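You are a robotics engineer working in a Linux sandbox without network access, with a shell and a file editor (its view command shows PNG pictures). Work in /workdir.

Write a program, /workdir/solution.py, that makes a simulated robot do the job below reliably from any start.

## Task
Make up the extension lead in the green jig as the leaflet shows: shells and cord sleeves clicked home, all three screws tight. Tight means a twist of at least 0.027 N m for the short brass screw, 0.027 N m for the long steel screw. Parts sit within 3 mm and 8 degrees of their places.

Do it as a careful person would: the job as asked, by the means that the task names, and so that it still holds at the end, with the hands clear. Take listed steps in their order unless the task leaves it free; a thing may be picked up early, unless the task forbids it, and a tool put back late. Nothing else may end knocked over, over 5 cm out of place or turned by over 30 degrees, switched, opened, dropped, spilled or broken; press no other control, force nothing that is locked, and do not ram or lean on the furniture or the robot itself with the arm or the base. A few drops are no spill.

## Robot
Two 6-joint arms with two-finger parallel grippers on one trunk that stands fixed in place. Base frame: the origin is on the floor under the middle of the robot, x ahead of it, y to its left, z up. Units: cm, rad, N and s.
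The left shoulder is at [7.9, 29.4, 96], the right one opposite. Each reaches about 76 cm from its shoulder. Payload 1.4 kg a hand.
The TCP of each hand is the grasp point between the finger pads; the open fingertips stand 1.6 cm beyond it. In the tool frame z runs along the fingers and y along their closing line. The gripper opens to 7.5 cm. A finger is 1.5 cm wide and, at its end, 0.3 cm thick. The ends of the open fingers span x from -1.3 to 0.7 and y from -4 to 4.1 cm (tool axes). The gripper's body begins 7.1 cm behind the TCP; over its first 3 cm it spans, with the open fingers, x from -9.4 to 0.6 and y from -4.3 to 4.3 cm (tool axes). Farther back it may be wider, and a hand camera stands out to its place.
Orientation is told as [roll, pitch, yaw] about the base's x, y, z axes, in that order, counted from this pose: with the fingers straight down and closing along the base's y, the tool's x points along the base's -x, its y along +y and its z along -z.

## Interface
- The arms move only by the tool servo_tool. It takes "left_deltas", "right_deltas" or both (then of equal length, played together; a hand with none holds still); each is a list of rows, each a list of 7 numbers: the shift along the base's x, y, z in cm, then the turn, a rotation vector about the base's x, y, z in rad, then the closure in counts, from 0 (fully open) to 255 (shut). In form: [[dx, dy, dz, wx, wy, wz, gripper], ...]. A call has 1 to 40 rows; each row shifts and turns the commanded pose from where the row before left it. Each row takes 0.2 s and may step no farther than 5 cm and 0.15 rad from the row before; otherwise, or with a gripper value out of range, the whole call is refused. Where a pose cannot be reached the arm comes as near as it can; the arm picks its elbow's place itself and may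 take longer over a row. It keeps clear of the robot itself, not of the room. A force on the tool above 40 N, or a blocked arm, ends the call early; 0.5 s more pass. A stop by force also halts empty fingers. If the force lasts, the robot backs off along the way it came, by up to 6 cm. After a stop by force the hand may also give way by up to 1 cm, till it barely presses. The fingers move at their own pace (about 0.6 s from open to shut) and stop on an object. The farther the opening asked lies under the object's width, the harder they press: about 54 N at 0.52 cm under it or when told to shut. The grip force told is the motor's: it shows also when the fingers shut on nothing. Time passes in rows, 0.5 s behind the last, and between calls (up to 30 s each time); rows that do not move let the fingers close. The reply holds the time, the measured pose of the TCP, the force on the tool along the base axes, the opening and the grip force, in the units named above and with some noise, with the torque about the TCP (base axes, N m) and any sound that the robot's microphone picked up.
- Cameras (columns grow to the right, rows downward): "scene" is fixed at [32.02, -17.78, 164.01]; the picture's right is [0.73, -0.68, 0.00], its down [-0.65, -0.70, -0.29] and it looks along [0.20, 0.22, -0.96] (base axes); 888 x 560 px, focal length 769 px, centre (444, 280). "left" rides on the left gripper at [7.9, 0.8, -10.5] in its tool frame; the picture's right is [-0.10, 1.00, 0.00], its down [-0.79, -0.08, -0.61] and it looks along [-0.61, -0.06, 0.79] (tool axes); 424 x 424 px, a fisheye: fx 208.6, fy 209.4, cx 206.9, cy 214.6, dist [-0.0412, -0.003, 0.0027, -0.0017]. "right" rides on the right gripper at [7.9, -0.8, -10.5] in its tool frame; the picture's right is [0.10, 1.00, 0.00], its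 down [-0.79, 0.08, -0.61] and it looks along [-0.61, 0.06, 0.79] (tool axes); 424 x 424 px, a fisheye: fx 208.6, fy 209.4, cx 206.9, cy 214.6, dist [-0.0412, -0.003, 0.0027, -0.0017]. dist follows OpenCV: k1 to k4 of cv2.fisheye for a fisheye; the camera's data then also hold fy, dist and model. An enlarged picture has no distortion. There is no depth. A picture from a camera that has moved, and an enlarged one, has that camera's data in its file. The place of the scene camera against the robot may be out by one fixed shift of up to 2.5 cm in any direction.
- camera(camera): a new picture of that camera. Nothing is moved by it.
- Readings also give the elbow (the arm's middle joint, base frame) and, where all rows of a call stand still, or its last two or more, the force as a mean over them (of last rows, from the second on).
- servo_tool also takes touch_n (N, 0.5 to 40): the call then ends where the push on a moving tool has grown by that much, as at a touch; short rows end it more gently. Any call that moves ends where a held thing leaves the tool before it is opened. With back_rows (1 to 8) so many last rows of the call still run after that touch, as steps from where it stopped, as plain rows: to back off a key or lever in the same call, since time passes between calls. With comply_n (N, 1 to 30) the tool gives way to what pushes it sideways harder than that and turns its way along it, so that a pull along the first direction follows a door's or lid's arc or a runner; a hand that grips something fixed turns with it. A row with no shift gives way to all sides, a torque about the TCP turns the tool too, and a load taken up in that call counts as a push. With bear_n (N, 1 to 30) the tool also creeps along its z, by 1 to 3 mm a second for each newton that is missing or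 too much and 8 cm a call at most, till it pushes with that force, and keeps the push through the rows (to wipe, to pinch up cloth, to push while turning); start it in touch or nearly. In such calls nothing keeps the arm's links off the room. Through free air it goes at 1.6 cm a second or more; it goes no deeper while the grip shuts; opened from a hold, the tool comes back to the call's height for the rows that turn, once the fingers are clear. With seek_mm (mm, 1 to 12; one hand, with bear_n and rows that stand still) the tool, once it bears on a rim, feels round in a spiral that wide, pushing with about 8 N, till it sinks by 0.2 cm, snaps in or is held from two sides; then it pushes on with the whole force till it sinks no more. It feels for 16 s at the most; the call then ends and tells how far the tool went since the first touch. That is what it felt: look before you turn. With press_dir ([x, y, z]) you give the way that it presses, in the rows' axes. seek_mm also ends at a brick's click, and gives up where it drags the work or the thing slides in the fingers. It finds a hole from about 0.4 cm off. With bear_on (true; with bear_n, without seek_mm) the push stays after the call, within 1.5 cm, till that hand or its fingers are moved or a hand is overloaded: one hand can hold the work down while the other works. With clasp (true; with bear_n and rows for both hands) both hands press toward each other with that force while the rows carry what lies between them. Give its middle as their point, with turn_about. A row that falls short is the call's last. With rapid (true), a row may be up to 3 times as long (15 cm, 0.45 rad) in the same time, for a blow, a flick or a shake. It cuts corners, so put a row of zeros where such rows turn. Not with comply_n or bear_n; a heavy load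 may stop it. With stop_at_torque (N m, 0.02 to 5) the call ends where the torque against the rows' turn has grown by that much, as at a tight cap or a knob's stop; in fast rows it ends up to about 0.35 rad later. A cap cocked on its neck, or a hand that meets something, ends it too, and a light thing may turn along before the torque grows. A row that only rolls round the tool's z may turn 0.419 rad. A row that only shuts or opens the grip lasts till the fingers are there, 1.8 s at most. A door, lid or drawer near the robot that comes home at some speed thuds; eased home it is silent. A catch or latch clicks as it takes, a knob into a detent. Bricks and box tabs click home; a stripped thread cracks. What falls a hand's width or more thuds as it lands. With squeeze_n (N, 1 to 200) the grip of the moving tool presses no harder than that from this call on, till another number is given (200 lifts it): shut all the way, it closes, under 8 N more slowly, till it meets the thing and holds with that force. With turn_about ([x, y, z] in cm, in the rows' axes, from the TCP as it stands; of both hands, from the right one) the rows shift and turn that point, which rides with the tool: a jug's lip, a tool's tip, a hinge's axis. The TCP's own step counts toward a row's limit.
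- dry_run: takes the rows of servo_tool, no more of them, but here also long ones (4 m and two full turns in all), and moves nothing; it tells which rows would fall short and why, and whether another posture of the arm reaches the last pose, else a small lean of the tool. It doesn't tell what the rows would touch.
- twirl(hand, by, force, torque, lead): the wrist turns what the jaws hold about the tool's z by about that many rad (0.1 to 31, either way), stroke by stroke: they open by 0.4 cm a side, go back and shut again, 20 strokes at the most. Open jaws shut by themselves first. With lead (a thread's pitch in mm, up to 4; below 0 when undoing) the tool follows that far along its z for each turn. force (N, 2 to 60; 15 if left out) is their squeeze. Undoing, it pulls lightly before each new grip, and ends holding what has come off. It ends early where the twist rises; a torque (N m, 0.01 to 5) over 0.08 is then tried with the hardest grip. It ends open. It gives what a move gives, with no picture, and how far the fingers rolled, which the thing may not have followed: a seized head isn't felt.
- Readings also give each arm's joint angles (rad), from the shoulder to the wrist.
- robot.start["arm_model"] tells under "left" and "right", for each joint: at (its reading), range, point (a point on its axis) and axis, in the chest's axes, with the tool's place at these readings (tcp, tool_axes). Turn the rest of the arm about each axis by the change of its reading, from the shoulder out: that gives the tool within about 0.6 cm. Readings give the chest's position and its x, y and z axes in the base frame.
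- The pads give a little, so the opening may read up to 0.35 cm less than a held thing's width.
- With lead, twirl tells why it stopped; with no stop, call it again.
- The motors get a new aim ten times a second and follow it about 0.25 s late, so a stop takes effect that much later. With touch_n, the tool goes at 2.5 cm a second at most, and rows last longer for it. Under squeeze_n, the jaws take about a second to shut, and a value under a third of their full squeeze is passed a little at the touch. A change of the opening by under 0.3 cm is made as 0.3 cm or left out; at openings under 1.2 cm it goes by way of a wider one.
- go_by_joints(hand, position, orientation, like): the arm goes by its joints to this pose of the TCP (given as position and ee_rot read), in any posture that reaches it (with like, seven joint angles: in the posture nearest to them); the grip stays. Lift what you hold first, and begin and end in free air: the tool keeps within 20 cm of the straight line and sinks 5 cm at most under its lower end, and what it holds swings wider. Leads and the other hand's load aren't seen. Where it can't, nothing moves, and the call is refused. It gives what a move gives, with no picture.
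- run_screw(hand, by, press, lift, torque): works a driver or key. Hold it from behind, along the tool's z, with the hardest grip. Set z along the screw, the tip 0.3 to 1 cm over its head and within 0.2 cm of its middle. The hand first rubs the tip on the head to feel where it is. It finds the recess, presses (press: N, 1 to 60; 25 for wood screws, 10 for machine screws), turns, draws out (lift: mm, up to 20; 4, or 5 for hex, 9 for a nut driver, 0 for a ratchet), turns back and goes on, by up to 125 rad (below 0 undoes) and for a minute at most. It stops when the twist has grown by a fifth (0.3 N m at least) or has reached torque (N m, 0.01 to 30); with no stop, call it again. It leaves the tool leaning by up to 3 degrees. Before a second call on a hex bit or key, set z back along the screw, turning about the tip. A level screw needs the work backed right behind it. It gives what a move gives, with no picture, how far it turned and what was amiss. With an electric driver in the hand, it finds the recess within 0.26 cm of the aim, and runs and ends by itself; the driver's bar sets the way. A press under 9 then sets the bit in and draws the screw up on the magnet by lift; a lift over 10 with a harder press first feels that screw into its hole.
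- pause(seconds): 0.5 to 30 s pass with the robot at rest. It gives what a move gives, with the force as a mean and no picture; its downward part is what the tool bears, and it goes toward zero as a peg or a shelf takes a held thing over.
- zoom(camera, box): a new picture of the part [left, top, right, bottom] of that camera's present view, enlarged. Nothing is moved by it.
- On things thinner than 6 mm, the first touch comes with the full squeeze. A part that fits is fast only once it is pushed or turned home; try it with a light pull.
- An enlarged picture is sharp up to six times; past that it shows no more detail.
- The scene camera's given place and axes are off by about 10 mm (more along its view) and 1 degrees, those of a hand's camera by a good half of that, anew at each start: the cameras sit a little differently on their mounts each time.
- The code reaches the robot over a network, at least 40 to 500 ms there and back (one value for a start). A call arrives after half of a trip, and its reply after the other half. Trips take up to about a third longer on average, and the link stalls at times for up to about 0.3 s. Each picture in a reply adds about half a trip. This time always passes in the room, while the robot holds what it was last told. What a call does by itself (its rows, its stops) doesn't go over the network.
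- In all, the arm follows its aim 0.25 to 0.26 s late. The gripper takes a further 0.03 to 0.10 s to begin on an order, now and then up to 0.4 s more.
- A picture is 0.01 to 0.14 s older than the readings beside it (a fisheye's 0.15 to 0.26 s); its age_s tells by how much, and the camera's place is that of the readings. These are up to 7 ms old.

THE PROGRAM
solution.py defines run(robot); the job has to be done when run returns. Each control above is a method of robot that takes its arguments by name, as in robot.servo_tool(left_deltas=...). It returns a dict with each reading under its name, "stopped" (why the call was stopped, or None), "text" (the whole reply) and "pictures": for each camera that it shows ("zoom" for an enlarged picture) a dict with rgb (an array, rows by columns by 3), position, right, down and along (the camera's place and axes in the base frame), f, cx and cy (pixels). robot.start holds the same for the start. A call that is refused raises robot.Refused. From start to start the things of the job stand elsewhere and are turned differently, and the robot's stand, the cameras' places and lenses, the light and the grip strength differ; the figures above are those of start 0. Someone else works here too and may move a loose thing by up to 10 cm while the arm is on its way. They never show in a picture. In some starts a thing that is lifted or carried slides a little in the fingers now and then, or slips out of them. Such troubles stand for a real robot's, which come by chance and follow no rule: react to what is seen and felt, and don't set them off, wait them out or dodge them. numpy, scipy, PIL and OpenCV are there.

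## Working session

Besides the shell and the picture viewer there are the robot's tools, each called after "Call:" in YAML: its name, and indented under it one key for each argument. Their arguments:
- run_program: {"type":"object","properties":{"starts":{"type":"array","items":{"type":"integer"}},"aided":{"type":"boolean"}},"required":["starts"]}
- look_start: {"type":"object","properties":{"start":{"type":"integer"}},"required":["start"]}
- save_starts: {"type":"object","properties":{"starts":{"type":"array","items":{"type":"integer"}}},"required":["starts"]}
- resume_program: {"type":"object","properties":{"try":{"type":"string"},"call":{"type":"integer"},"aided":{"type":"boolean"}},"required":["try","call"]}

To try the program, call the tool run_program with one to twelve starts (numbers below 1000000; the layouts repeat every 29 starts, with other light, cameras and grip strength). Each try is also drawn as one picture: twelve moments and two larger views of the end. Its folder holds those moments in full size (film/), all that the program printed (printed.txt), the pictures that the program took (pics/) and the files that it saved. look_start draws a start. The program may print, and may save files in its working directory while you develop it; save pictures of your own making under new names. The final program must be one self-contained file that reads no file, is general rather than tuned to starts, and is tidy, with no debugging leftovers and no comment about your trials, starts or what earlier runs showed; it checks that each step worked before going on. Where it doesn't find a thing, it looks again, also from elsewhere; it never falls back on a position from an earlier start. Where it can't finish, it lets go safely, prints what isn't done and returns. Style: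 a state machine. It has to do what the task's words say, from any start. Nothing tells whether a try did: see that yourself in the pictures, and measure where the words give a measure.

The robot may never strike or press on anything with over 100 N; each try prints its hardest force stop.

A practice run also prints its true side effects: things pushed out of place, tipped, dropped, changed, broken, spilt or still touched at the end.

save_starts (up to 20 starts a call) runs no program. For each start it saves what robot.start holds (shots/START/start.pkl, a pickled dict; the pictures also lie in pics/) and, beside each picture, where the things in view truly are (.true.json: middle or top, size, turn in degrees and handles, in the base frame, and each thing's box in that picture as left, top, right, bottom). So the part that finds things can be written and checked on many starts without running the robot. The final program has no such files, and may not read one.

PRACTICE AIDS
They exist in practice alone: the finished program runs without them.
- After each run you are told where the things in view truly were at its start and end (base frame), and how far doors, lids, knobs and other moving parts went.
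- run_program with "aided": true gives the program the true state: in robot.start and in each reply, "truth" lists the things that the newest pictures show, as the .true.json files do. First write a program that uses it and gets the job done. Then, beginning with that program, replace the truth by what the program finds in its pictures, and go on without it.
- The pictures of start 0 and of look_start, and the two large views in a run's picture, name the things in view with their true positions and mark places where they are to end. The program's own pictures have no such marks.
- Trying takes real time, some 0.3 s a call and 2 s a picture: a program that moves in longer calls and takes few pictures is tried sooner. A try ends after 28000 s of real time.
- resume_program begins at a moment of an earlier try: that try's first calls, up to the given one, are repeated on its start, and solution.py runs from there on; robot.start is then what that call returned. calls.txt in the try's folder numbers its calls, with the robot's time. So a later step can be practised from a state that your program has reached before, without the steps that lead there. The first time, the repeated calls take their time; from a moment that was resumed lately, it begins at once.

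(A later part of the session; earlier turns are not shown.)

```bash
cd /workdir; for r in 041 042 043; do echo "--- $r"; d=$(ls -d runs/${r}*); grep -vE "#[0-9]+ " $d/log.txt | sed -E 's/ +/ /g' | cut -c1-220 | head -45; done
```

```text
--- 041
[527 969s] CHECKPOINT s0
[542 986s] lower 0.047 [ 0.037 -0.068 -0.053]
[543 988s] pressed [-0.056 -0.071 -0.126] [ 0.38 -0.36 3.684]
[553 1007s] stroke 0 [[ 0. -0.01 0.03 0. -0.02 0.02 0.02 -0.03 0.02 -0. ]
 [-0.24 -0.16 -0.07 0.03 -0.02 -0.23 -0.03 -0.03 0.11 0.1 ]
 [-0.12 -0.11 -0.13 -0.14 -0.12 -0.14 -0.15 -0.14 -0.12 -0.15]] [ 0.069 -0.04 -0.153]
[555 1007s] []
[558 1017s] CHECKPOINT s1
[577 1040s] lower -0.11 [ 0.147 -0.269 -0.234]
[578 1041s] pressed [ 0.191 -0.423 -0.334] [ 0.623 -0.823 1.813]
[588 1060s] stroke 1 [[ 0.01 -0.01 0.04 -0.01 0.02 -0.01 0.05 -0. 0.01 -0.02]
 [-0.1 -0.04 -0.01 -0.1 -0.18 -0.01 0.12 0.08 0.28 0.15]
 [-0.34 -0.32 -0.33 -0.33 -0.31 -0.3 -0.29 -0.33 -0.34 -0.35]] [ 0.103 -0.41 -0.347]
[590 1060s] []
[593 1071s] CHECKPOINT s2
[613 1095s] lower 0.19 [ 0.005 0.01 -0.144]
[614 1096s] pressed [ 0.04 0.001 -0.221] [-0.331 -0.02 8.401]
[624 1115s] stroke 2 [[ 0.04 0.03 0.04 0.01 0. 0.04 -0.01 -0. 0. -0.03]
 [ 0. -0.31 -0.32 -0.17 -0.03 -0.28 -0.05 0.08 0.11 0.03]
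 [-0.23 -0.23 -0.21 -0.24 -0.26 -0.25 -0.23 -0.23 -0.19 -0.24]] [ 0.05 0.033 -0.243]
[626 1115s] []
[629 1125s] CHECKPOINT s3
[666 1168s] lower 0.044 [ 0.031 0.066 -0.177]
[667 1170s] pressed [-0.033 0.011 -0.213] [ 0.04 -0.715 6.554]
[677 1188s] stroke 3 [[ 0.04 0.1 0.03 -0. 0. 0.01 -0.03 -0.03 -0.03 -0.01]
 [-0.29 -0.23 -0.29 -0.14 -0.14 -0.04 -0.05 0.22 0.13 -0.03]
 [-0.24 -0.25 -0.24 -0.27 -0.26 -0.29 -0.25 -0.25 -0.28 -0.27]] [ 0.022 -0.041 -0.265]
[679 1188s] []
[682 1199s] CHECKPOINT s4
[700 1220s] lower 0.027 [ 0.014 0.031 -0.186]
[701 1222s] pressed [-0.047 -0.032 -0.23 ] [0.263 0.214 7.789]
[711 1241s] stroke 4 [[ 0.05 0.04 0.05 -0.02 -0.03 -0.01 -0.02 -0.02 -0.07 -0.06]
 [-0.16 -0.16 -0.32 -0.03 -0.43 -0.07 -0.08 -0.17 -0.17 -0.08]
 [-0.29 -0.27 -0.29 -0.29 -0.3 -0.3 -0.27 -0.3 -0.28 -0.32]] [-0.085 0.015 -0.317]
[713 1241s] []
[716 1251s] CHECKPOINT s5
[736 1274s] lower 0.057 [-0.053 0.037 -0.173]
[737 1276s] pressed [-0.062 -0.043 -0.229] [ 0.831 -2.321 2.919]
[747 1294s] stroke 5 [[ 0.01 0.03 -0.04 -0.02 0.04 0.02 0.01 0.01 -0. -0.01]
 [-0.19 -0.39 -0.27 -0.47 -0.13 -0.48 -0.39 -0.09 -0.07 0.04]
 [-0.29 -0.23 -0.28 -0.26 -0.26 -0.28 -0.28 -0.27 -0.31 -0.25]] [-0.011 0.007 -0.249]
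[749 1294s] []
[752 1305s] CHECKPOINT s6
[766 1320s] lower 0.042 [-0.025 0.075 -0.187]
[767 1322s] pressed [-0.023 -0.018 -0.268] [ 0.263 -0.75 3.574]
--- 042
[897 1519s] lower 0.026 [-0.044 0.12 -0.445]
[898 1520s] pressed [-0.043 0.112 -0.506] [-0.009 0.734 5.209]
[901 1523s] 0 50 0.55 -3.96 [ 0.02 0.03 -0.58] [ 1.3 -0.9 4.2] [(75.6, 65.0), (72.2, 157.0)] [-123.0]
[903 1526s] 1 26 0.39 -2.69 [ 0.23 -0.41 -0.59] [ 0.9 -2. 5. ] [(75.6, 64.0), (72.2, 157.0)] [-125.0]
[905 1528s] 2 4 0.52 -3.70 [ 0. -0.43 -0.57] [-0.6 1.6 6. ] [(75.6, 60.0), (72.2, 157.0)] [-130.0]
[907 1531s] 3 -17 0.72 -5.33 [-0.32 -0.11 -0.56] [-0.8 2.3 6.6] [(75.6, 45.0), (72.2, 157.0)] [-147.0]
[909 1532s] 4 -21 0.63 -4.78 [-0.41 -0.05 -0.54] [ 0. -0.5 5.6] [(75.6, 43.0), (72.2, 157.0)] [-151.0]
[911 1534s] 5 -25 0.50 -4.00 [-0.51 -0.08 -0.57] [-0.3 0.3 5. ] [(75.6, 40.0), (72.2, 157.0)] [-155.0]
[913 1536s] 6 -31 0.05 -1.56 [-0.58 -0.06 -0.53] [ 0.2 -1.5 5.8] [(75.6, 43.0), (72.2, 157.0)] [-161.0]
[915 1538s] 7 -36 0.00 -0.64 [-0.57 -0.06 -0.52] [ 0.1 -2. 5.1] [(75.6, 43.0), (72.2, 157.0)] [-166.0]
[917 1539s] 8 -39 0.04 -0.64 [-0.56 -0.04 -0.49] [ 0.4 -2.2 4.4] [(75.6, 43.0), (72.2, 157.0)] [-169.0]
[919 1541s] 9 -43 0.04 -0.49 [-0.55 -0.02 -0.5 ] [-0.6 0.5 5.6] [(75.6, 43.0), (72.2, 157.0)] [-173.0]
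[921 1543s] 10 -46 0.02 -0.74 [-0.61 -0. -0.5 ] [-1.7 0.8 5.5] [(75.6, 43.0), (72.2, 157.0)] [-177.0]
[923 1544s] 11 -49 0.05 -0.72 [-0.6 -0.02 -0.53] [-0.5 -1.4 4.9] [(75.6, 43.0), (72.2, 157.0)] [180.0]
[925 1546s] 12 -53 0.04 -0.82 [-0.58 -0.01 -0.5 ] [ 0.1 -2.1 3.5] [(75.6, 43.0), (72.2, 157.0)] [176.0]
[927 1548s] 13 -56 0.05 -0.66 [-0.63 -0.02 -0.52] [-0.7 -0.6 3.9] [(75.6, 43.0), (72.2, 157.0)] [173.0]
[929 1550s] 14 -59 0.03 -0.75 [-0.63 0. -0.49] [-0.5 -1.2 5.1] [(75.6, 43.0), (72.2, 157.0)] [169.0]
[931 1552s] 15 -63 0.02 -0.68 [-0.63 0.04 -0.5 ] [-2.3 2.8 5.9] [(75.6, 43.0), (72.2, 157.0)] [165.0]
[933 1553s] 16 -66 -0.00 -0.60 [-0.63 0.03 -0.48] [-1.3 1.5 5.6] [(75.6, 43.0), (72.2, 157.0)] [162.0]
[935 1555s] 17 -70 0.04 -0.58 [-0.66 0.06 -0.49] [-0.5 -0. 5.6] [(75.6, 43.0), (72.2, 157.0)] [158.0]
[937 1557s] 18 -73 0.04 -0.47 [-0.64 0.06 -0.47] [-0.4 -1.6 4. ] [(75.6, 43.0), (72.2, 157.0)] [155.0]
[939 1558s] 19 -77 0.04 -0.49 [-0.67 0.06 -0.49] [-1.4 1.4 5.5] [(75.6, 43.0), (72.2, 157.0)] [151.0]
[941 1560s] 20 -80 0.06 -0.37 [-0.68 0.1 -0.49] [ 0.2 -1.6 4.1] [(75.6, 43.0), (72.2, 157.0)] [147.0]
[943 1562s] 21 -84 0.05 -0.27 [-0.7 0.11 -0.5 ] [ 0.3 -2.3 2.7] [(75.6, 43.0), (72.2, 157.0)] [144.0]
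[945 1564s] 22 -87 0.02 -0.34 [-0.7 0.16 -0.51] [-0.4 -0.8 3.8] [(75.6, 43.0), (72.2, 157.0)] [140.0]
[947 1565s] 23 -91 -0.02 -0.28 [-0.72 0.18 -0.49] [-0.9 0.8 4.4] [(75.6, 43.0), (72.2, 157.0)] [137.0]
[949 1567s] 24 -94 0.01 -0.34 [-0.73 0.18 -0.5 ] [-0.2 -1.3 3.6] [(75.6, 43.0), (72.2, 157.0)] [133.0]
[951 1569s] 25 -98 0.04 -0.41 [-0.74 0.24 -0.49] [-1.8 2.2 5.8] [(75.6, 43.0), (72.2, 157.0)] [130.0]
[953 1570s] 26 -101 0.03 -0.46 [-0.74 0.25 -0.48] [ 0.3 -1.6 3.6] [(75.6, 43.0), (72.2, 157.0)] [126.0]
[955 1572s] 27 -104 -0.02 -0.54 [-0.74 0.26 -0.48] [-0.6 0.7 5. ] [(75.6, 43.0), (72.2, 157.0)] [123.0]
[957 1574s] 28 -108 -0.02 -0.31 [-0.72 0.28 -0.45] [-0.6 0.3 4.7] [(75.6, 43.0), (72.2, 157.0)] [119.0]
[959 1576s] 29 -111 -0.02 -0.31 [-0.72 0.28 -0.49] [-1.3 1.5 5.4] [(75.6, 43.0), (72.2, 157.0)] [115.0]
[961 1577s] 30 -115 -0.00 -0.21 [-0.72 0.31 -0.47] [-0.1 -0.4 4.9] [(75.6, 43.0), (72.2, 157.0)] [112.0]
[961 1577s] [{'name': 'long steel screw', 'centre': [51.3, -7.1, 75.6], 'size': [0.6, 0.6, 1.8], 'yaw': 43.0, 'tilt': 0, 'foot_top_z': [74.7, 76.5]}, {'name': 'long steel screw', 'centre': [42.3, 21.3, 72.2], 'size': [0.
--- 043
[881 1502s] spotter inf
[903 1526s] landed [-0.03 -0.066 -0.1 ] [0.286 0.986 4.627]
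[905 1546s] stroke 0.618 -1.941 [-0.179 -0.033 -0.258] [ 2.945 -3.796 2.626] [-0.001 -0.102 0.068] 
stops so far: 2
[925 1575s] landed [-0.108 -0.003 -0.131] [-0.037 -0.254 6.396]
[927 1594s] stroke 1.237 -1.934 [-0.118 0.253 -0.125] [-0.442 -0.173 7.396] [ 0.017 -0.27 -0.006] 
stops so far: 2
[949 1625s] landed [-0.084 -0.089 -0.057] [-1.379 3.542 3.078]
[951 1642s] stroke 1.853 -1.943 [-0.192 -0.043 -0.24 ] [ 0.966 -1.682 2.966] [ 0.058 -0.122 0.047] so far: 2
[960 1658s] landed [-0.023 -0.156 -0.093] [ 0.078 -0.953 2.178]
[962 1678s] stroke 2.471 -1.939 [-0.13 -0.026 -0.22 ] [-0.117 0.31 3.808] [-0.021 -0.13 0.007] 
stops so far: 2
[977 1700s] landed [ 0.007 -0.136 -0.105] [ 0.968 -1.577 2.769]
[979 1718s] stroke 3.089 -1.938 [-0.096 -0.029 -0.271] [ 1.351 -3.371 2.328] [ 0.019 -0.11 0.007] 
stops so far: 2
[982 1728s] LEAN 0 False [('green jig', -90.0), ('long stee', 75.0), ('long stee', 157.0), ('yellow fl', -69.0)] [ 0.471 1.076 0.715 1.344 -0.03 1.938]
[983 1730s] spotter inf
[999 1749s] landed [ 0.024 -0.022 -0.134] [-0.329 -0.306 4.592]
[1000 1754s] STOPPED stopped in row 14 (right hand): the torque grew by the amount asked; the commanded pose is now the measured one
[1000 1754s] stroke 0.141 1.066 [ 0.163 0.098 -0.167] [-0.203 -0.107 0.396] [-0.02 0.027 0.131] so far: 2
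stopped in row 14 (right hand): the torque grew by the amount asked; the commanded pose is now the measured one
[1002 1757s] twist -0.041 0.383 -1.528
[1005 1761s] LEAN 0.07 True [('green jig', -90.0), ('long stee', 67.0), ('long stee', 157.0), ('yellow fl', -121.0)] [ 0.466 0.963 0.956 1.169 -0.019 1.031]
[1006 1765s] spotter inf
[1021 1784s] landed [ 0.055 0.062 -0.13 ] [-0.127 -0.682 3.484]
[1023 1800s] stroke 0.619 -1.95 [ 0.034 0.344 -0.097] [0.174 0.181 4.907] [ 0.028 -0.181 0.006] 
stops so far: 2
[1037 1822s] landed [ 0.015 -0.116 -0.131] [-0.034 -0.037 5.801]
[1038 1826s] STOPPED stopped in row 15 (right hand): the torque grew by the amount asked; the commanded pose is now the measured one
[1038 1826s] stroke 0.762 1.049 [ 0.239 0.095 -0.211] [ 0.856 -3.723 0.517] [ 0.029 -0.002 0.09 ] so far: 2
stopped in row 15 (right hand): the torque grew by the amount asked; the commanded pose is now the measured one
[1040 1829s] twist -0.044 0.426 -1.149
[1043 1833s] LEAN 0.14 True [('green jig', -90.0), ('long stee', 67.0), ('long stee', 157.0), ('yellow fl', -122.0)] [ 0.47 0.833 1.168 1.008 -0.024 1. ]
[1044 1837s] spotter inf
[1062 1858s] landed [-0.163 0.01 -0.124] [-0.012 1.386 4.834]
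[1064 1876s] stroke 0.618 -1.946 [ 0.016 -0.069 -0.1 ] [-0.32 -0.077 3.397] [-0.021 -0.11 0.027] 
stops so far: 2
[1076 1896s] landed [-0.038 -0.115 -0.115] [ 0.069 -0.317 4.894]
[1077 1901s] STOPPED stopped in row 15 (right hand): the torque grew by the amount asked; the commanded pose is now the measured one
[1077 1901s] stroke 0.761 1.047 [ 0.237 -0.091 -0.135] [ 1.772 -2.907 -0.558] [ 0.03 -0.031 0.019] so far: 2
stopped in row 15 (right hand): the torque grew by the amount asked; the commanded pose is now the measured one
[1079 1904s] twist -0.043 0.374 -1.289
[1082 1908s] LEAN 0 True [('green jig', -91.0), ('long stee', 67.0), ('long stee', 157.0), ('yellow fl', -121.0)] [ 0.471 1.096 0.698 1.359 -0.028 1.012]
[1083 1912s] spotter inf
[1092 1924s] landed [ 0.06 -0.208 -0.12 ] [-1.3 1.736 3.334]
```

```bash
cd /workdir; grep -E "^\[(15[5-9][0-9]|18[0-4][0-9]) " runs/061_start0/log.txt | sed -E 's/ +/ /g' | cut -c1-200 | head -30; cat show.py | head -20; sed -n '/def post_spotter/,/^    def [a-z_]*(self.*#XX/p' src/cell.py src/search.py src/handling.py | head -40
```

```text
[1551 3218s] spotter 1.1
[1555 3226s] look #44 r 0.58/0.59 u2=46 jig:0.56/2096(76) screwdriver:0.70/834(70) cream_upper:0.73/1319(98) f:0.86/60(11) f:0.78/213(27) | s:0.02,-0.14,-0.02,-0.9,0.3,0.3 h:0.07,0.04,-0.16,-0.2,0.2,-
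[1558 3233s] look #45 r 0.62/0.57 u2=68 jig:0.54/1394(55) screwdriver:0.63/966(65) cream_upper:0.68/1646(99) f:0.87/39(7) f:0.79/63(10) | s:-0.00,-0.01,0.00,0.1,0.1,0.2 c:0.00,0.00,-0.00,0.0,0.0,0.0 h
[1568 3248s] landed [ 0.001 -0.112 -0.124] [-0.818 -0.348 2.387]
[1569 3256s] stroke 0.619 -1.942 [ 0.125 -0.11 -0.129] [0.173 0.094 4.505] [-0.032 -0.17 0.006]
[1576 3268s] look #46 r 0.62/0.56 u2=56 jig:0.56/1364(58) screwdriver:0.59/976(58) cream_upper:0.67/1753(100) f:0.72/33(5) f:0.56/60(5) | s:-0.01,-0.04,0.01,-0.2,0.1,0.3 c:0.00,0.00,-0.00,0.0,0.0,-0.0
[1582 3279s] landed [-0.088 0.029 -0.121] [ 0.165 -0.227 5.397]
[1583 3286s] stroke 1.239 -1.951 [ 0.075 -0.302 -0.299] [ 0.963 -1.781 3.066] [-0.032 -0.18 0.006]
[1590 3298s] look #47 r 0.62/0.58 u2=68 jig:0.58/1373(62) screwdriver:0.57/969(56) cream_upper:0.68/1698(99) f:0.75/25(4) f:0.36/52(2) | s:0.01,-0.04,0.01,-0.2,-0.0,0.2 c:0.00,0.00,-0.00,0.0,-0.0,-0.0
[1596 3308s] landed [-0.053 0.026 -0.139] [-0.729 0.191 5.101]
[1597 3315s] stroke 1.86 -1.945 [ 0.096 -0.324 -0.163] [ 0.869 -1.373 2.775] [-0.021 -0.159 -0.034]
[1802 3740s] landed [ 0.049 -0.183 -0.155] [ 2.529 -5.566 1.694]
[1804 3753s] stroke 9.295 -1.939 [ 0.092 -0.056 -0.136] [-0.021 -0.846 2.082] [-0.002 -0.16 -0.014]
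[1811 3766s] look #60 r 0.63/0.55 u2=36 jig:0.59/1428(68) screwdriver:0.40/985(25) cream_upper:0.66/1610(92) f:0.83/42(7) f:0.67/68(8) | s:0.00,0.01,-0.00,0.0,0.0,-0.1 h:0.00,-0.00,0.00,-0.0,-0.0,-0.0
[1818 3778s] landed [ 0.025 -0.175 -0.112] [-1.018 1.099 5.119]
[1820 3792s] stroke 9.914 -1.946 [ 0.098 0.003 -0.087] [-1.592 3.311 4.864] [-0.064 -0.34 0.012]
[1826 3803s] look #61 r 0.63/0.55 u2=39 jig:0.59/1423(67) screwdriver:0.40/958(25) cream_upper:0.66/1612(93) f:0.88/30(6) f:0.66/54(6) | s:0.00,0.01,0.00,0.0,-0.0,-0.0 h:0.00,0.00,0.00,-0.0,-0.0,0.0
[1836 3817s] landed [ 0.073 -0.101 -0.115] [-0.415 1.586 5.433]
[1838 3832s] stroke 10.532 -1.945 [ 0.028 -0.067 -0.145] [0.585 0.71 3.82 ] [-0.043 -0.22 0.015]
[1846 3845s] look #62 r 0.62/0.54 u2=42 jig:0.58/1456(67) screwdriver:0.38/986(23) cream_upper:0.66/1598(92) f:0.84/39(7) f:0.65/63(7) | s:-0.00,0.01,0.00,0.0,0.0,-0.0
import sys,glob
from dbg import *
run=sys.argv[1]; run=sorted(glob.glob('/workdir/runs/*'))[-1] if run=='-' else glob.glob('/workdir/runs/*'+run+'*')[-1]
cols=int(sys.argv[2]); ims=[]
for a in sys.argv[3:]:
    for n in (range(int(a.split('-')[0]),int(a.split('-')[1])+1) if '-' in a else [int(a)]):
        im=np.array(Image.open(run+'/dbg/%04d.jpg'%n))
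        if im.shape[0]==424: ims+=[im[:,k:k+424] for k in range(0,im.shape[1],424)]
        else: ims.append(cv2.resize(im[:,164:724],(424,424),interpolation=cv2.INTER_AREA))
grid(ims,cols,'/workdir/pics/a.png')
    def post_spotter(self, arm, point, T, points=None, sweep=()):
        """Bring the other hand to see the point across the view that this hand has from T, clear of the sweep's poses too."""
        other = self.other(arm)
        if other.held is not None:
            return False
        own = unit(point - (T @ arm.camera.T)[:3, 3])
        points = point + box(-0.6, 0.6, -0.6, 0.6, -0.3, -0.1) if points is None else points
        working = [Body(*pair) for pair in arm.solids(T) + arm.solids(raised(T, 3))]
        swept = [Body(*pair) for each in sweep for pair in arm.solids(each)]
        tall = [(b.world, b.solid) for b in self.parts if b.kind == "screwdriver" and b is not arm.held]
        postures = [arm.q] + [arm.joints_for(each) for each in (T, raised(T, 3), *sweep)]
        busy = [arm.balls(q) for q in postures if q is not None]
        options = list(self.vantages(other, point, (20, 26, 33, 40)))
        here = apply(inv(other.camera.world), point)
        if np.linalg.norm(unit(here)[:2] - (0, -0.3)) < 0.3 and here[2] < 36:
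            options.append((other.T, other.q, unit(point - other.camera.world[:3, 3])))

        def judge(option):
            cost, pose_, q = option
            if min(apart(other.balls(q, OPEN), balls) for balls in busy) < self.berth:
                return None
            solids = other.solids(pose_, OPEN)
            if gap(solids, self.obstacles(), 2) < 2 or gap(solids, working, 4.5) < 4.5 or gap(solids, swept, 2.5) < 2.5:
                return None
            return cost + 1.5 * (1 - self.visible((pose_ @ other.camera.T)[:3, 3], points, arm.solids(T) + solids[:2] + tall)), q

        costs = [1.5 * (ray @ own) ** 2 + 0.02 * np.linalg.norm(point - (pose_ @ other.camera.T)[:3, 3]) + 0.3 * (q is not other.q)
                 for pose_, q, ray in options]
        cost, q = cheapest([(c, (c, pose_, q)) for c, (pose_, q, _) in zip(costs, options)], judge)
        self.note("spotter", cost)
        if cost > 2.5:
            return False
        if other.opening < OPEN:
            other.grip(OPEN)
        if q is not other.q:
            self.travel(other, q)
        return True
from cell import *

# ---------------------------------------------------------------- getting to know the work place
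```

```bash
cd /workdir; python3 show.py 061 4 46 50 55 60 65 69
```

```text
(no output)
```

View /workdir/pics/a.png

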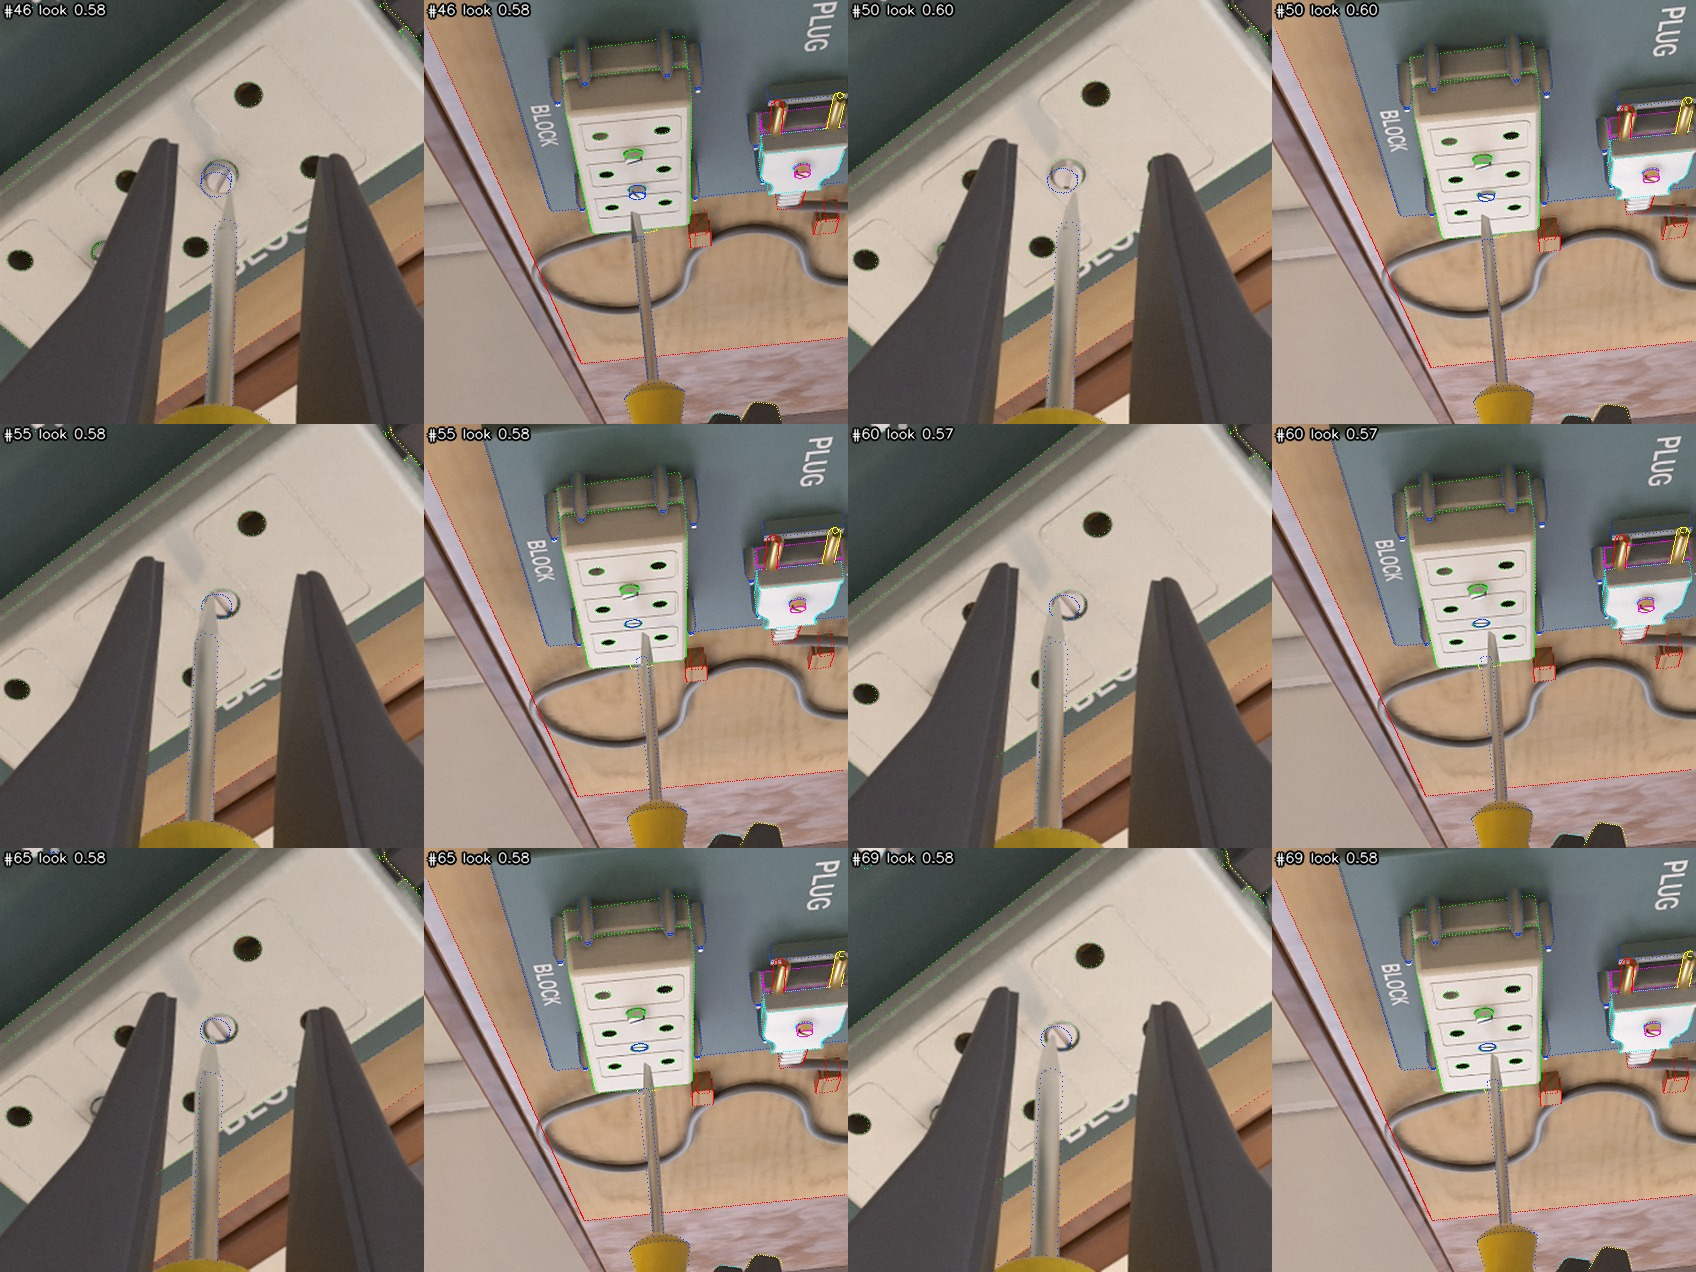

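```bash
cd /workdir; sed -n 1,215p src/cell.py
```

```text
from grips import *

# ---------------------------------------------------------------- the work place as the robot knows it

HOMES = {
    "cream lower shell": shift(-20.5, 7.2, 0.6), "white lower shell": shift(-11.5, 7.0, 0.6),
    "white upper shell": shift(-11.5, 0.8, 0.6), "black sleeve": shift(14.8, -2.6, 1.05),
    "white sleeve": shift(14.8, 3.2, 1.05), "screwdriver": shift(*DRIVER_STAND[:2], 0.0),
}
ROOM = Solid([], plain=[box(-70, 60, -30, 12.5, -8, TABLE_Z), box(-70, 60, 12.5, 40, -8, 11)])
ROOM.outline = ROOM.outline[np.abs(ROOM.outline[:, 1] - 12.5) < 0.01]
JIG_SLAB = Solid([], plain=[box(-7.5, 7.5, -6.2, 6.2, 0, JIG_SEAT)])
BERTH = 3.5


class Part(Body):
    def __init__(self, kind, T):
        super().__init__(T, SOLIDS[kind])
        self.kind, self.turns, self.snaps = kind, 0.0, 0


def cheapest(options, judge, limit=np.inf, patience=12):
    """Judge the (lower bound, item) options in their order, till none is likely to beat the best (cost, result) or the limit."""
    best, idle = (np.inf, None), 0
    for bound, item in sorted(options, key=lambda option: option[0]):
        if bound >= min(best[0], limit) - 0.15 or idle > patience:
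            break
        result = judge(item)
        if result and result[0] < best[0]:
            best, idle = result, 0
        elif result and best[1] is not None:
            idle += 1
    return best


def gap(movers, things, reach=0.5):
    """The least distance, up to the reach, between solids at given poses and the things."""
    least = reach
    for thing in things:
        back, B = inv(thing.world), thing.solid
        for T, A in movers:
            T = back @ T
            middle, half = T[:3, :3] @ A.middle + T[:3, 3], np.abs(T[:3, :3]) @ (A.high - A.middle) + least
            low, high = middle - half, middle + half
            if (low < B.high).all() and (high > B.low).all():
                least = B.nearest(apply(T, A.outline), least)
                least = A.nearest(apply(inv(T), B.outline[((B.outline > low) & (B.outline < high)).all(1)]), least)
                if least < 0:
                    return least
    return least


def jig_guess(shot):
    """The pose that the jig has if it is the largest green patch, level and facing the robot; or None."""
    r, g, b = np.moveaxis(shot.image, 2, 0)
    mask = ((g > 1.12 * r + 2) & (g > 0.88 * b) & (g < 170)).astype(np.uint8)
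    mask = cv2.morphologyEx(mask, cv2.MORPH_OPEN, np.ones((5, 5), np.uint8))
    outlines = cv2.findContours(mask, cv2.RETR_EXTERNAL, cv2.CHAIN_APPROX_NONE)[0]
    if not outlines:
        return None
    rays, eye = shot.rays(max(outlines, key=cv2.contourArea)[:, 0]), shot.camera.world[:3, 3]
    if len(rays) < 50 or rays[:, 2].max() > -0.05:
        return None
    middle, (a, b), angle = cv2.minAreaRect((100 * rays[:, :2] / -rays[:, 2:]).astype(np.float32))
    drop = 100 * (15.0 + 12.4) / (a + b)
    yaw = wrap(np.radians(angle + (90 if a < b else 0)) + np.pi / 2, np.pi) - np.pi / 2
    return pose(rz(yaw), np.r_[eye[:2] + np.array(middle) * drop / 100, eye[2] - drop - JIG_TOP])


class Cell:
    """The arms and all known bodies; every pose is told in the board's frame."""

    def __init__(self, robot):
        self.robot = robot
        self.arms = {side: Arm(robot, side) for side in SIDES}
        self.board, self.jig = Part("board", np.eye(4)), Part("jig", np.eye(4))
        self.room, self.jig_slab = Body(np.eye(4), ROOM), Body(np.eye(4), JIG_SLAB, self.jig)
        self.parts, self.last_seen, self.berth = [], {}, BERTH

    def other(self, arm):
        return self.arms["left" if arm.side == "right" else "right"]

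    @property
    def things(self):
        return [self.board, self.jig] + self.parts

    @property
    def screens(self):
        return self.things + [body for arm in self.arms.values() for body in [arm.hand] + arm.fingers]

    def obstacles(self, *but):
        """All that stands or lies about, but these."""
        carried = [arm.held for arm in self.arms.values()]
        return [b for b in self.things + [self.room, self.jig_slab] if b not in but and b not in carried]

    def note(self, *what):
        """A hook for following the program's work."""

    # ---- looking

    def calibrate_camera(self, arm):
        """Find the camera's true place on the hand from its view of the fingers at three openings."""
        views = []
        for opening in (4.0, 1.2, OPEN):
            arm.grip(opening)
            shot = arm.picture(apply(arm.T, (0, 0, 0.3)), 3.0 + opening / 4)
            fingers = [Body(f.T, f.solid, arm.hand) for f in arm.fingers]
            views.append((shot, fingers, fingers))
        arm.camera.T = arm.told_mount
        arm.camera.doubt((0.4, 0.4, 0.8, 0.009, 0.009, 0.009), anew=True)
        fit = Fit(views, [arm.camera]).search(8).keep()
        self.note("camera", arm, fit)
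        return fit.share() > 0.48

    def find_board(self, arm):
        """Find the jig and the board from where the arm is, and place the arm's base by them."""
        guess = jig_guess(arm.picture(apply(arm.camera.world, (0, -6, 20)), 15))
        if guess is not None:
            guess = jig_guess(arm.picture(guess[:3, 3], 14))
        if guess is None:
            return False
        shot, seen, held = arm.picture(apply(guess, (-6, 0, 0)), 22), [self.board, self.jig], arm.T
        arm.hand.T = inv(guess) @ held
        arm.hand.doubt((1.0, 1.0, 1.5, 0.05, 0.05, 0.05), np.eye(4), anew=True)
        arm.hand.doubt((0, 0, 2.0, 0, 0, 0), arm.camera.world)
        fit = Fit([(shot, seen, seen + arm.fingers)], [arm.hand]).search(10)
        self.note("board", arm, fit)
        seen_at, base = arm.T, arm.T @ inv(held)
        found = fit.share() > 0.48 and base[2, 2] > 0.985
        if found:
            upright = rz(np.arctan2(base[1, 0], base[0, 0]))
            arm.base = pose(upright, -upright @ inv(base)[:3, 3])
            arm.P[:6, :6] = np.diag([3.0, 3.0, 3.0, 0.008, 0.008, 0.1]) ** 2
        arm.predict()
        if found:
            fit = Fit([(shot, seen, seen + arm.fingers)], [arm.hand])
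            fit.set(np.linalg.solve(fit.roots[0], twist(inv(arm.T) @ seen_at)))
            fit.solve((2.5, 1.6, 1.0)).keep()
            arm.learn()
            bare = shot.project(np.array(list(product(np.arange(-26, 14, 0.5), (-9.8, -9.3), [0]))))
            arm.wood = np.median(chroma(shot.sample(bare[shot.inside(bare)][None])[0]), axis=0)
        return found

    def fit(self, shots, free=(), search=False):
        """Place the hands and the free bodies by the (arm, picture) pairs; with search, the first of those may be far off."""
        known = [b for b in self.things if b in free or np.trace(b.cov) < 0.1]
        hands = [arm.hand for arm in self.arms.values()] + [shot.camera for _, shot in shots] + [self.jig] * (self.jig not in free)

        def views(but=()):
            return [(shot, [b for b in known + self.other(arm).fingers if not set(but) & set(b.line())], self.screens) for arm, shot in shots]

        fit = Fit(views(), list(free) + hands)
        if not search:
            fit.solve((6, 4, 2.5, 1.6, 1.0))
        if search or fit.share() < 0.48:
            fit.undo()
            Fit(views(free[:1]), list(free[1:]) + hands).search()
            for body in free[:1]:
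                seen = [b for b in self.screens if body in b.line() and b.solid.points.size]
                Fit([(shot, seen, self.screens) for _, shot in shots], [body]).search()
            fit.adopt().solve((2.5, 1.6, 1.0))
        self.note("look", shots[0][0], fit)
        return fit

    def accept(self, fit):
        fit.keep()
        for arm in self.arms.values():
            arm.learn()

    def look(self, arm, point, radius, free=(), search=False):
        """Take a picture, and place the hand and the free bodies by it if it shows them well enough."""
        for _ in range(2):
            fit = self.fit([(arm, arm.picture(point, radius))], free, search)
            if fit.share() > 0.42:
                self.accept(fit)
                return True
            fit.undo()
        return False

    def jog_jig(self, spread=0.05):
        """Allow for the loose jig having slid."""
        self.jig.doubt((spread, spread, 0, 0, 0, 0.1 * spread))

    def find_jig(self, arm):
        cov = self.jig.cov
        self.jog_jig(0.9)
        if not self.look(arm, self.jig.middle, 12, [self.jig], True):
            self.jig.cov = cov

    def calibrate_fingers(self, arm):
        """Let the other hand's camera see the fingertips over the jig, to tell how far ahead of their own camera they are."""
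        point = np.array([-2.0, -2.6, 4.0])
        poses = [pose(rz(yaw) @ ry(-pitch) @ DOWN, point + (0, 0, TIP_Z)) for pitch in (0.1, 0.4, 0.7) for yaw in (1.57, 1.0, 2.1)]
        T = next(T for T in poses if slack(arm.joints_for(T)) > 0.2)
        arm.grip(2.5)
        self.go(arm, T)
        self.look(arm, point - (0, 0, 2), 7)
        if self.post_spotter(arm, point, T):
            jaw = Body(np.eye(4), None, arm.hand).doubt((0.03, 0.03, 0.2, 0, 0, 0), arm.camera.world)
            for finger in arm.fingers:
                finger.parent = jaw
            fit = self.fit([(each, each.picture(point - (0, 0, 1), 5)) for each in (self.other(arm), arm)], [jaw], True)
            for finger in arm.fingers:
                finger.parent = arm.hand
            if min(fit.share(finger) for finger in arm.fingers) > 0.3:
                self.accept(fit)
                arm.move_fingers(jaw.T)
            else:
                fit.undo()

    # ---- moving about

    def lifted(self, arm, q, height):
        """A posture with the hand that much higher, drawn in toward the shoulder where it must be."""
        T = raised(forward(arm.side, q), height)
```

```bash
cd /workdir; sed -n 150,422p src/fit.py
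```

```text
    def __init__(self, T, solid=None, parent=None):
        self.T, self.solid, self.parent = T, solid, parent
        self.cov = np.zeros((6, 6))

    @property
    def world(self):
        return self.T if self.parent is None else self.parent.world @ self.T

    def line(self):
        return [self] + ([] if self.parent is None else self.parent.line())

    def doubt(self, spread, frame=None, anew=False):
        """Widen the doubt by these spreads (cm, rad) along the axes of a frame on the board."""
        A = np.diag(spread) if frame is None else adjoint(inv(self.world) @ frame) * spread
        self.cov = A @ A.T + (0 if anew else self.cov)
        return self

    @property
    def middle(self):
        return apply(self.world, self.solid.middle)

    def attach(self, parent):
        self.T = self.world if parent is None else inv(parent.world) @ self.world
        self.parent = parent


class Shot:
    """An undistorted picture, taken by a camera body (x right, y down, z ahead)."""

    def __init__(self, picture, camera):
        self.rgb, self.camera = picture["rgb"], camera
        self.f, self.c = picture["f"], np.array([picture["cx"], picture["cy"]]) - 0.5
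        self.size = np.array(self.rgb.shape[1::-1])
        self.image = cv2.GaussianBlur(self.rgb.astype(np.float32), (0, 0), 0.7)

    def project(self, points):
        p = apply(inv(self.camera.world), points)
        return self.f * p[..., :2] / np.maximum(p[..., 2:], 1e-3) + self.c

    def rays(self, pixels):
        d = (np.asarray(pixels, float) - self.c) / self.f
        return np.concatenate([d, np.ones(d.shape[:-1] + (1,))], -1) @ self.camera.world[:3, :3].T

    def on_level(self, pixels, z):
        d, eye = self.rays(pixels), self.camera.world[:3, 3]
        return eye + d * (z - eye[2]) / d[..., 2:]

    def inside(self, pixels, margin=0):
        return ((pixels >= margin) & (pixels <= self.size - 1 - margin)).all(-1)

    def sample(self, pixels, image=None):
        m = np.asarray(pixels, np.float32)
        image = self.image if image is None else image
        return cv2.remap(image, m[..., 0], m[..., 1], cv2.INTER_LINEAR, borderMode=cv2.BORDER_REPLICATE)

    def shows(self, points, screens, owner=None):
        """Which of the points (of the owner) lie in the picture with none of the screens before them."""
        index = np.flatnonzero(self.inside(self.project(points), 3))
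        for screen in screens:
            if len(index):
                back, grow = inv(screen.world), screen.solid.halo if owner is None or owner.solid.halo < 0 else -0.012
                index = index[~screen.solid.hides(apply(back, self.camera.world[:3, 3]), apply(back, points[index]), grow)]
        return np.isin(np.arange(len(points)), index)


def chroma(rgb):
    """Redness and yellowness, as logarithms of ratios, so that shade does not change them."""
    return -np.diff(np.log(np.asarray(rgb, np.float32) + 12), axis=-1)


def camera_pose(picture):
    u, _, v = np.linalg.svd(np.array([picture[k] for k in ("right", "down", "along")], float).T)
    return pose(u @ v, picture["position"])


# ---------------------------------------------------------------- fitting bodies to pictures

EDGE_CONTRAST, CHANCE = 5.0, 0.25


class Edges:
    """The edge points of a body that should show in a picture."""

    def __init__(self, shot, body, screens, limit=600):
        self.shot, self.body = shot, body
        solid, T = body.solid, body.world
        index = solid.facing(apply(inv(T), shot.camera.world[:3, 3]))
        index = index[shot.inside(shot.project(apply(T, solid.points[index])), 3)]
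        if len(index) > 2 * limit:
            index = index[np.linspace(0, len(index) - 1, 2 * limit).astype(int)]
        others = [s for s in screens if s is not body and s.solid is not None]
        index = index[shot.shows(apply(T, solid.points[index]), [body] + others, body)]
        self.points = solid.points[index]
        world = apply(T, self.points)
        self.pixels = shot.project(world)
        t = shot.project(world + 0.01 * solid.tangents[index] @ T[:3, :3].T) - self.pixels
        length = np.linalg.norm(t, axis=1) + 1e-12
        self.normals = np.c_[-t[:, 1], t[:, 0]] / length[:, None]
        self.weights = solid.weights[index] * solid.step * length / 0.01

    def probe(self, reach):
        """Along each normal: the offsets of the picture's edges that cross it, and their strength."""
        s = np.arange(-reach - 2, reach + 3, dtype=float)
        line = self.pixels[:, None] + s[None, :, None] * self.normals[:, None]
        side = np.c_[self.normals[:, 1], -self.normals[:, 0]][:, None]
        a, b, c = (self.shot.sample(line + k * side) for k in (-1.5, 0, 1.5))
        mean = (a + b + c) / 3
        g = np.linalg.norm(mean[:, 2:] - mean[:, :-2], axis=2) / 2
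        along = np.linalg.norm(c - a, axis=2)[:, 2:-2] / 3
        left, mid, right = g[:, :-2], g[:, 1:-1], g[:, 2:]
        peak = (mid > left) & (mid >= right) & self.shot.inside(line[:, 2:-2], 1)
        self.offsets = s[2:-2] + np.where(peak, 0.5 * (left - right) / np.minimum(left - 2 * mid + right, -1e-6), 0)
        self.strength = peak * mid ** 2 / (mid ** 2 + EDGE_CONTRAST ** 2 + 4 * along ** 2)

    def misses(self, width):
        """How far each point lies from those edges now, and how hard each of them pulls."""
        moved = self.shot.project(apply(self.body.world, self.points)) - self.pixels
        miss = self.offsets - (moved * self.normals).sum(1)[:, None]
        return miss, self.strength * np.exp(-0.5 * (miss / width) ** 2)

    def rates(self, frame):
        """Pixels that each point moves along its normal for a small motion of it with the frame."""
        camera, world = self.shot.camera.world, apply(self.body.world, self.points)
        p, n = apply(inv(camera), world), self.normals
        g = np.c_[n, -(n * p[:, :2]).sum(1) / p[:, 2]] * (self.shot.f / p[:, 2:]) @ camera[:3, :3].T
        return np.c_[g @ frame[:3, :3], np.cross(world - frame[:3, 3], g) @ frame[:3, :3]]


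class Fit:
    """Moves the free bodies, each within its doubt, till the seen bodies' edges lie on the pictures'.

    A view is a picture, the bodies to be seen in it, and those that may stand before them.
    """

    def __init__(self, views, free):
        self.views, self.free = views, free
        self.start = [b.T for b in free]
        self.roots = []
        for body in free:
            values, vectors = np.linalg.eigh(body.cov)
            self.roots.append(vectors * np.sqrt(np.maximum(values, 0)))
        self.u = np.zeros(6 * len(free))
        self.tally = []

    def set(self, u):
        self.u = u
        for k, body in enumerate(self.free):
            body.T = self.start[k] @ motion(self.roots[k] @ u[6 * k:6 * k + 6])

    def adopt(self):
        """Go on from where the free bodies have been put meanwhile."""
        moves = [twist(inv(start) @ body.T) for start, body in zip(self.start, self.free)]
        self.set(np.concatenate([np.linalg.lstsq(root, move, rcond=1e-5)[0] for root, move in zip(self.roots, moves)]))
        return self

    def edges(self, limit=600):
        every = (Edges(shot, body, screens, limit) for shot, seen, screens in self.views for body in seen)
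        return [e for e in every if e.weights.sum() > 12]

    def jacobian(self, e):
        J = np.zeros((len(e.points), len(self.u)))
        for k, body in enumerate(self.free):
            sign = (body in e.body.line()) - (body in e.shot.camera.line())
            if sign:
                J[:, 6 * k:6 * k + 6] = sign * e.rates(body.world) @ self.roots[k]
        return J

    def solve(self, widths=(5, 3, 1.8, 1.0), limit=600):
        self.H = np.eye(len(self.u))
        for width in widths:
            edges = self.edges(limit)
            for e in edges:
                e.probe(int(2.5 * width + 2))
            rates = [self.jacobian(e) for e in edges]
            for _ in range(5):
                self.H, b = np.eye(len(self.u)), -self.u
                for e, J in zip(edges, rates):
                    miss, pull = e.misses(width)
                    w = e.weights / (pull.sum(1) + 0.25) / (8 + e.weights.sum() / 80) / max(0.5 * width, 0.6) ** 2
                    self.H += J.T @ (J * (w * pull.sum(1))[:, None])
                    b = b + J.T @ (w * (pull * miss).sum(1))
                self.set(self.u + 1.3 * np.linalg.solve(self.H, b))
        self.tally = [(e.body, e.shot, e.weights @ e.misses(widths[-1])[1].max(1), e.weights.sum()) for e in edges]
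        return self

    def lengths(self, body=None, shot=None):
        """How much of the edges (pixels; of one body, in one picture, or all) was found, and how much should show."""
        rows = [row[2:] for row in self.tally if body in (None, row[0]) and shot in (None, row[1])]
        return np.sum(rows + [(0, 1e-9)], axis=0)

    def share(self, body=None, shot=None):
        return np.divide(*self.lengths(body, shot))

    def evidence(self, body=None):
        """How much likelier (as a logarithm) the pictures are with the bodies there than without."""
        return sum(2.5 * (found - CHANCE * length) / (8 + length / 80) for seen, _, found, length in self.tally if body in (None, seen))

    def keep(self):
        """Narrow the doubts by what the pictures told."""
        C = np.linalg.inv(self.H)
        for k, body in enumerate(self.free):
            body.cov = self.roots[k] @ C[6 * k:6 * k + 6, 6 * k:6 * k + 6] @ self.roots[k].T
        return self

    def undo(self):
        self.set(np.zeros(len(self.u)))

    def first_view(self):
        """The first picture's edge points: pixels, normals, weights, and their rates for the free bodies."""
        edges = [e for e in self.edges(250) if e.shot is self.views[0][0]]
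        if not edges:
            return None
        pixels, normals, weights = (np.concatenate([getattr(e, k) for e in edges]) for k in ("pixels", "normals", "weights"))
        return pixels, normals, weights / weights.sum(), np.vstack([self.jacobian(e) for e in edges])

    def slides(self, maps, cell, steps):
        """Starts for the fit, with their scores, that slide the edges over the first picture onto like edges."""
        view = self.first_view()
        if view is None:
            return []
        pixels, normals, weights, J = view
        offsets = np.stack(np.meshgrid(steps, steps), -1)
        score = np.zeros(offsets.shape[:2], np.float32)
        bins = np.round(np.arctan2(normals[:, 1], normals[:, 0]) / np.pi * len(maps)).astype(int) % len(maps)
        for k, plane in enumerate(maps):
            if (bins == k).any():
                where = (pixels[bins == k][:, None] + offsets.reshape(1, -1, 2)).astype(np.float32)
                values = cv2.remap(plane, where[..., 0], where[..., 1], cv2.INTER_LINEAR, borderValue=float(plane.mean()))
                score += (weights[bins == k] @ values).reshape(score.shape)
        peaks = np.argwhere(score >= cv2.dilate(score, np.ones((5, 5), np.uint8)))
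        H = np.eye(len(self.u)) + J.T @ (J * weights[:, None]) * 20 / cell ** 2
        return [(score[p], self.u + np.linalg.solve(H, J.T @ (weights * (normals @ offsets[p])) * 20 / cell ** 2))
                for p in sorted(map(tuple, peaks), key=lambda p: -score[p])[:3]]

    def search(self, count=6):
        """Fit from the likeliest starts within the doubts, and go on from the best of them."""
        view, first = self.first_view(), self.u
        if view is None:
            return self.solve()
        _, normals, weights, J = view
        J, normals = J * np.sqrt(weights)[:, None], normals * np.sqrt(weights)[:, None]
        spread = np.linalg.norm(J, 2) * 1.4
        _, sizes, warps = np.linalg.svd(J - normals @ np.linalg.lstsq(normals, J, rcond=None)[0], full_matrices=False)
        cell = max(1.5, spread / 10, sizes[0] / 4)
        span = int(2.8 * spread / cell) + 3
        maps, steps = oriented_edges(self.views[0][0], cell), cell * np.arange(-span, span + 1)
        levels = [np.linspace(-1.8, 1.8, 2 * n + 1) if n else [0] for n in np.minimum(sizes[:3] / cell * 0.8 + 0.3, (3, 2, 1)).astype(int)]
        starts = []
        for level in product(*levels):
            if np.linalg.norm(level) < 2.3:
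                self.set(first + np.array(level) @ warps[:3])
                starts += self.slides(maps, cell, steps)
        widths, tried = [w for w in (12, 8, 5) if w < 2.2 * cell] + [3, 2], []
        for u in [first] + [u for _, u in sorted(starts, key=lambda s: 0.001 * s[1] @ s[1] - s[0])[:count]]:
            self.set(u)
            self.solve(widths, 200)
            tried.append((self.evidence() - 0.4 * self.u @ self.u, self.u))
        self.set(max(tried, key=lambda t: t[0])[1])
        return self.solve((2.5, 1.6, 1.0))


def oriented_edges(shot, blur, count=8):
    """For each of some directions: how much edge with that normal lies near each pixel."""
    gx, gy = (cv2.Sobel(shot.image, cv2.CV_32F, *d, ksize=3) / 8 for d in ((1, 0), (0, 1)))
    xx, xy, yy = (cv2.GaussianBlur((a * b).sum(2), (0, 0), 1.0) for a, b in ((gx, gx), (gx, gy), (gy, gy)))
    total = xx + yy + EDGE_CONTRAST ** 2
    maps = []
    for angle in np.arange(count) * 2 * np.pi / count:
        match = np.maximum((xx - yy) * np.cos(angle) + 2 * xy * np.sin(angle), 0) / total
        plane = cv2.GaussianBlur((match ** 2).astype(np.float32), (0, 0), blur)
        maps.append(np.sqrt(plane))
    return maps
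```

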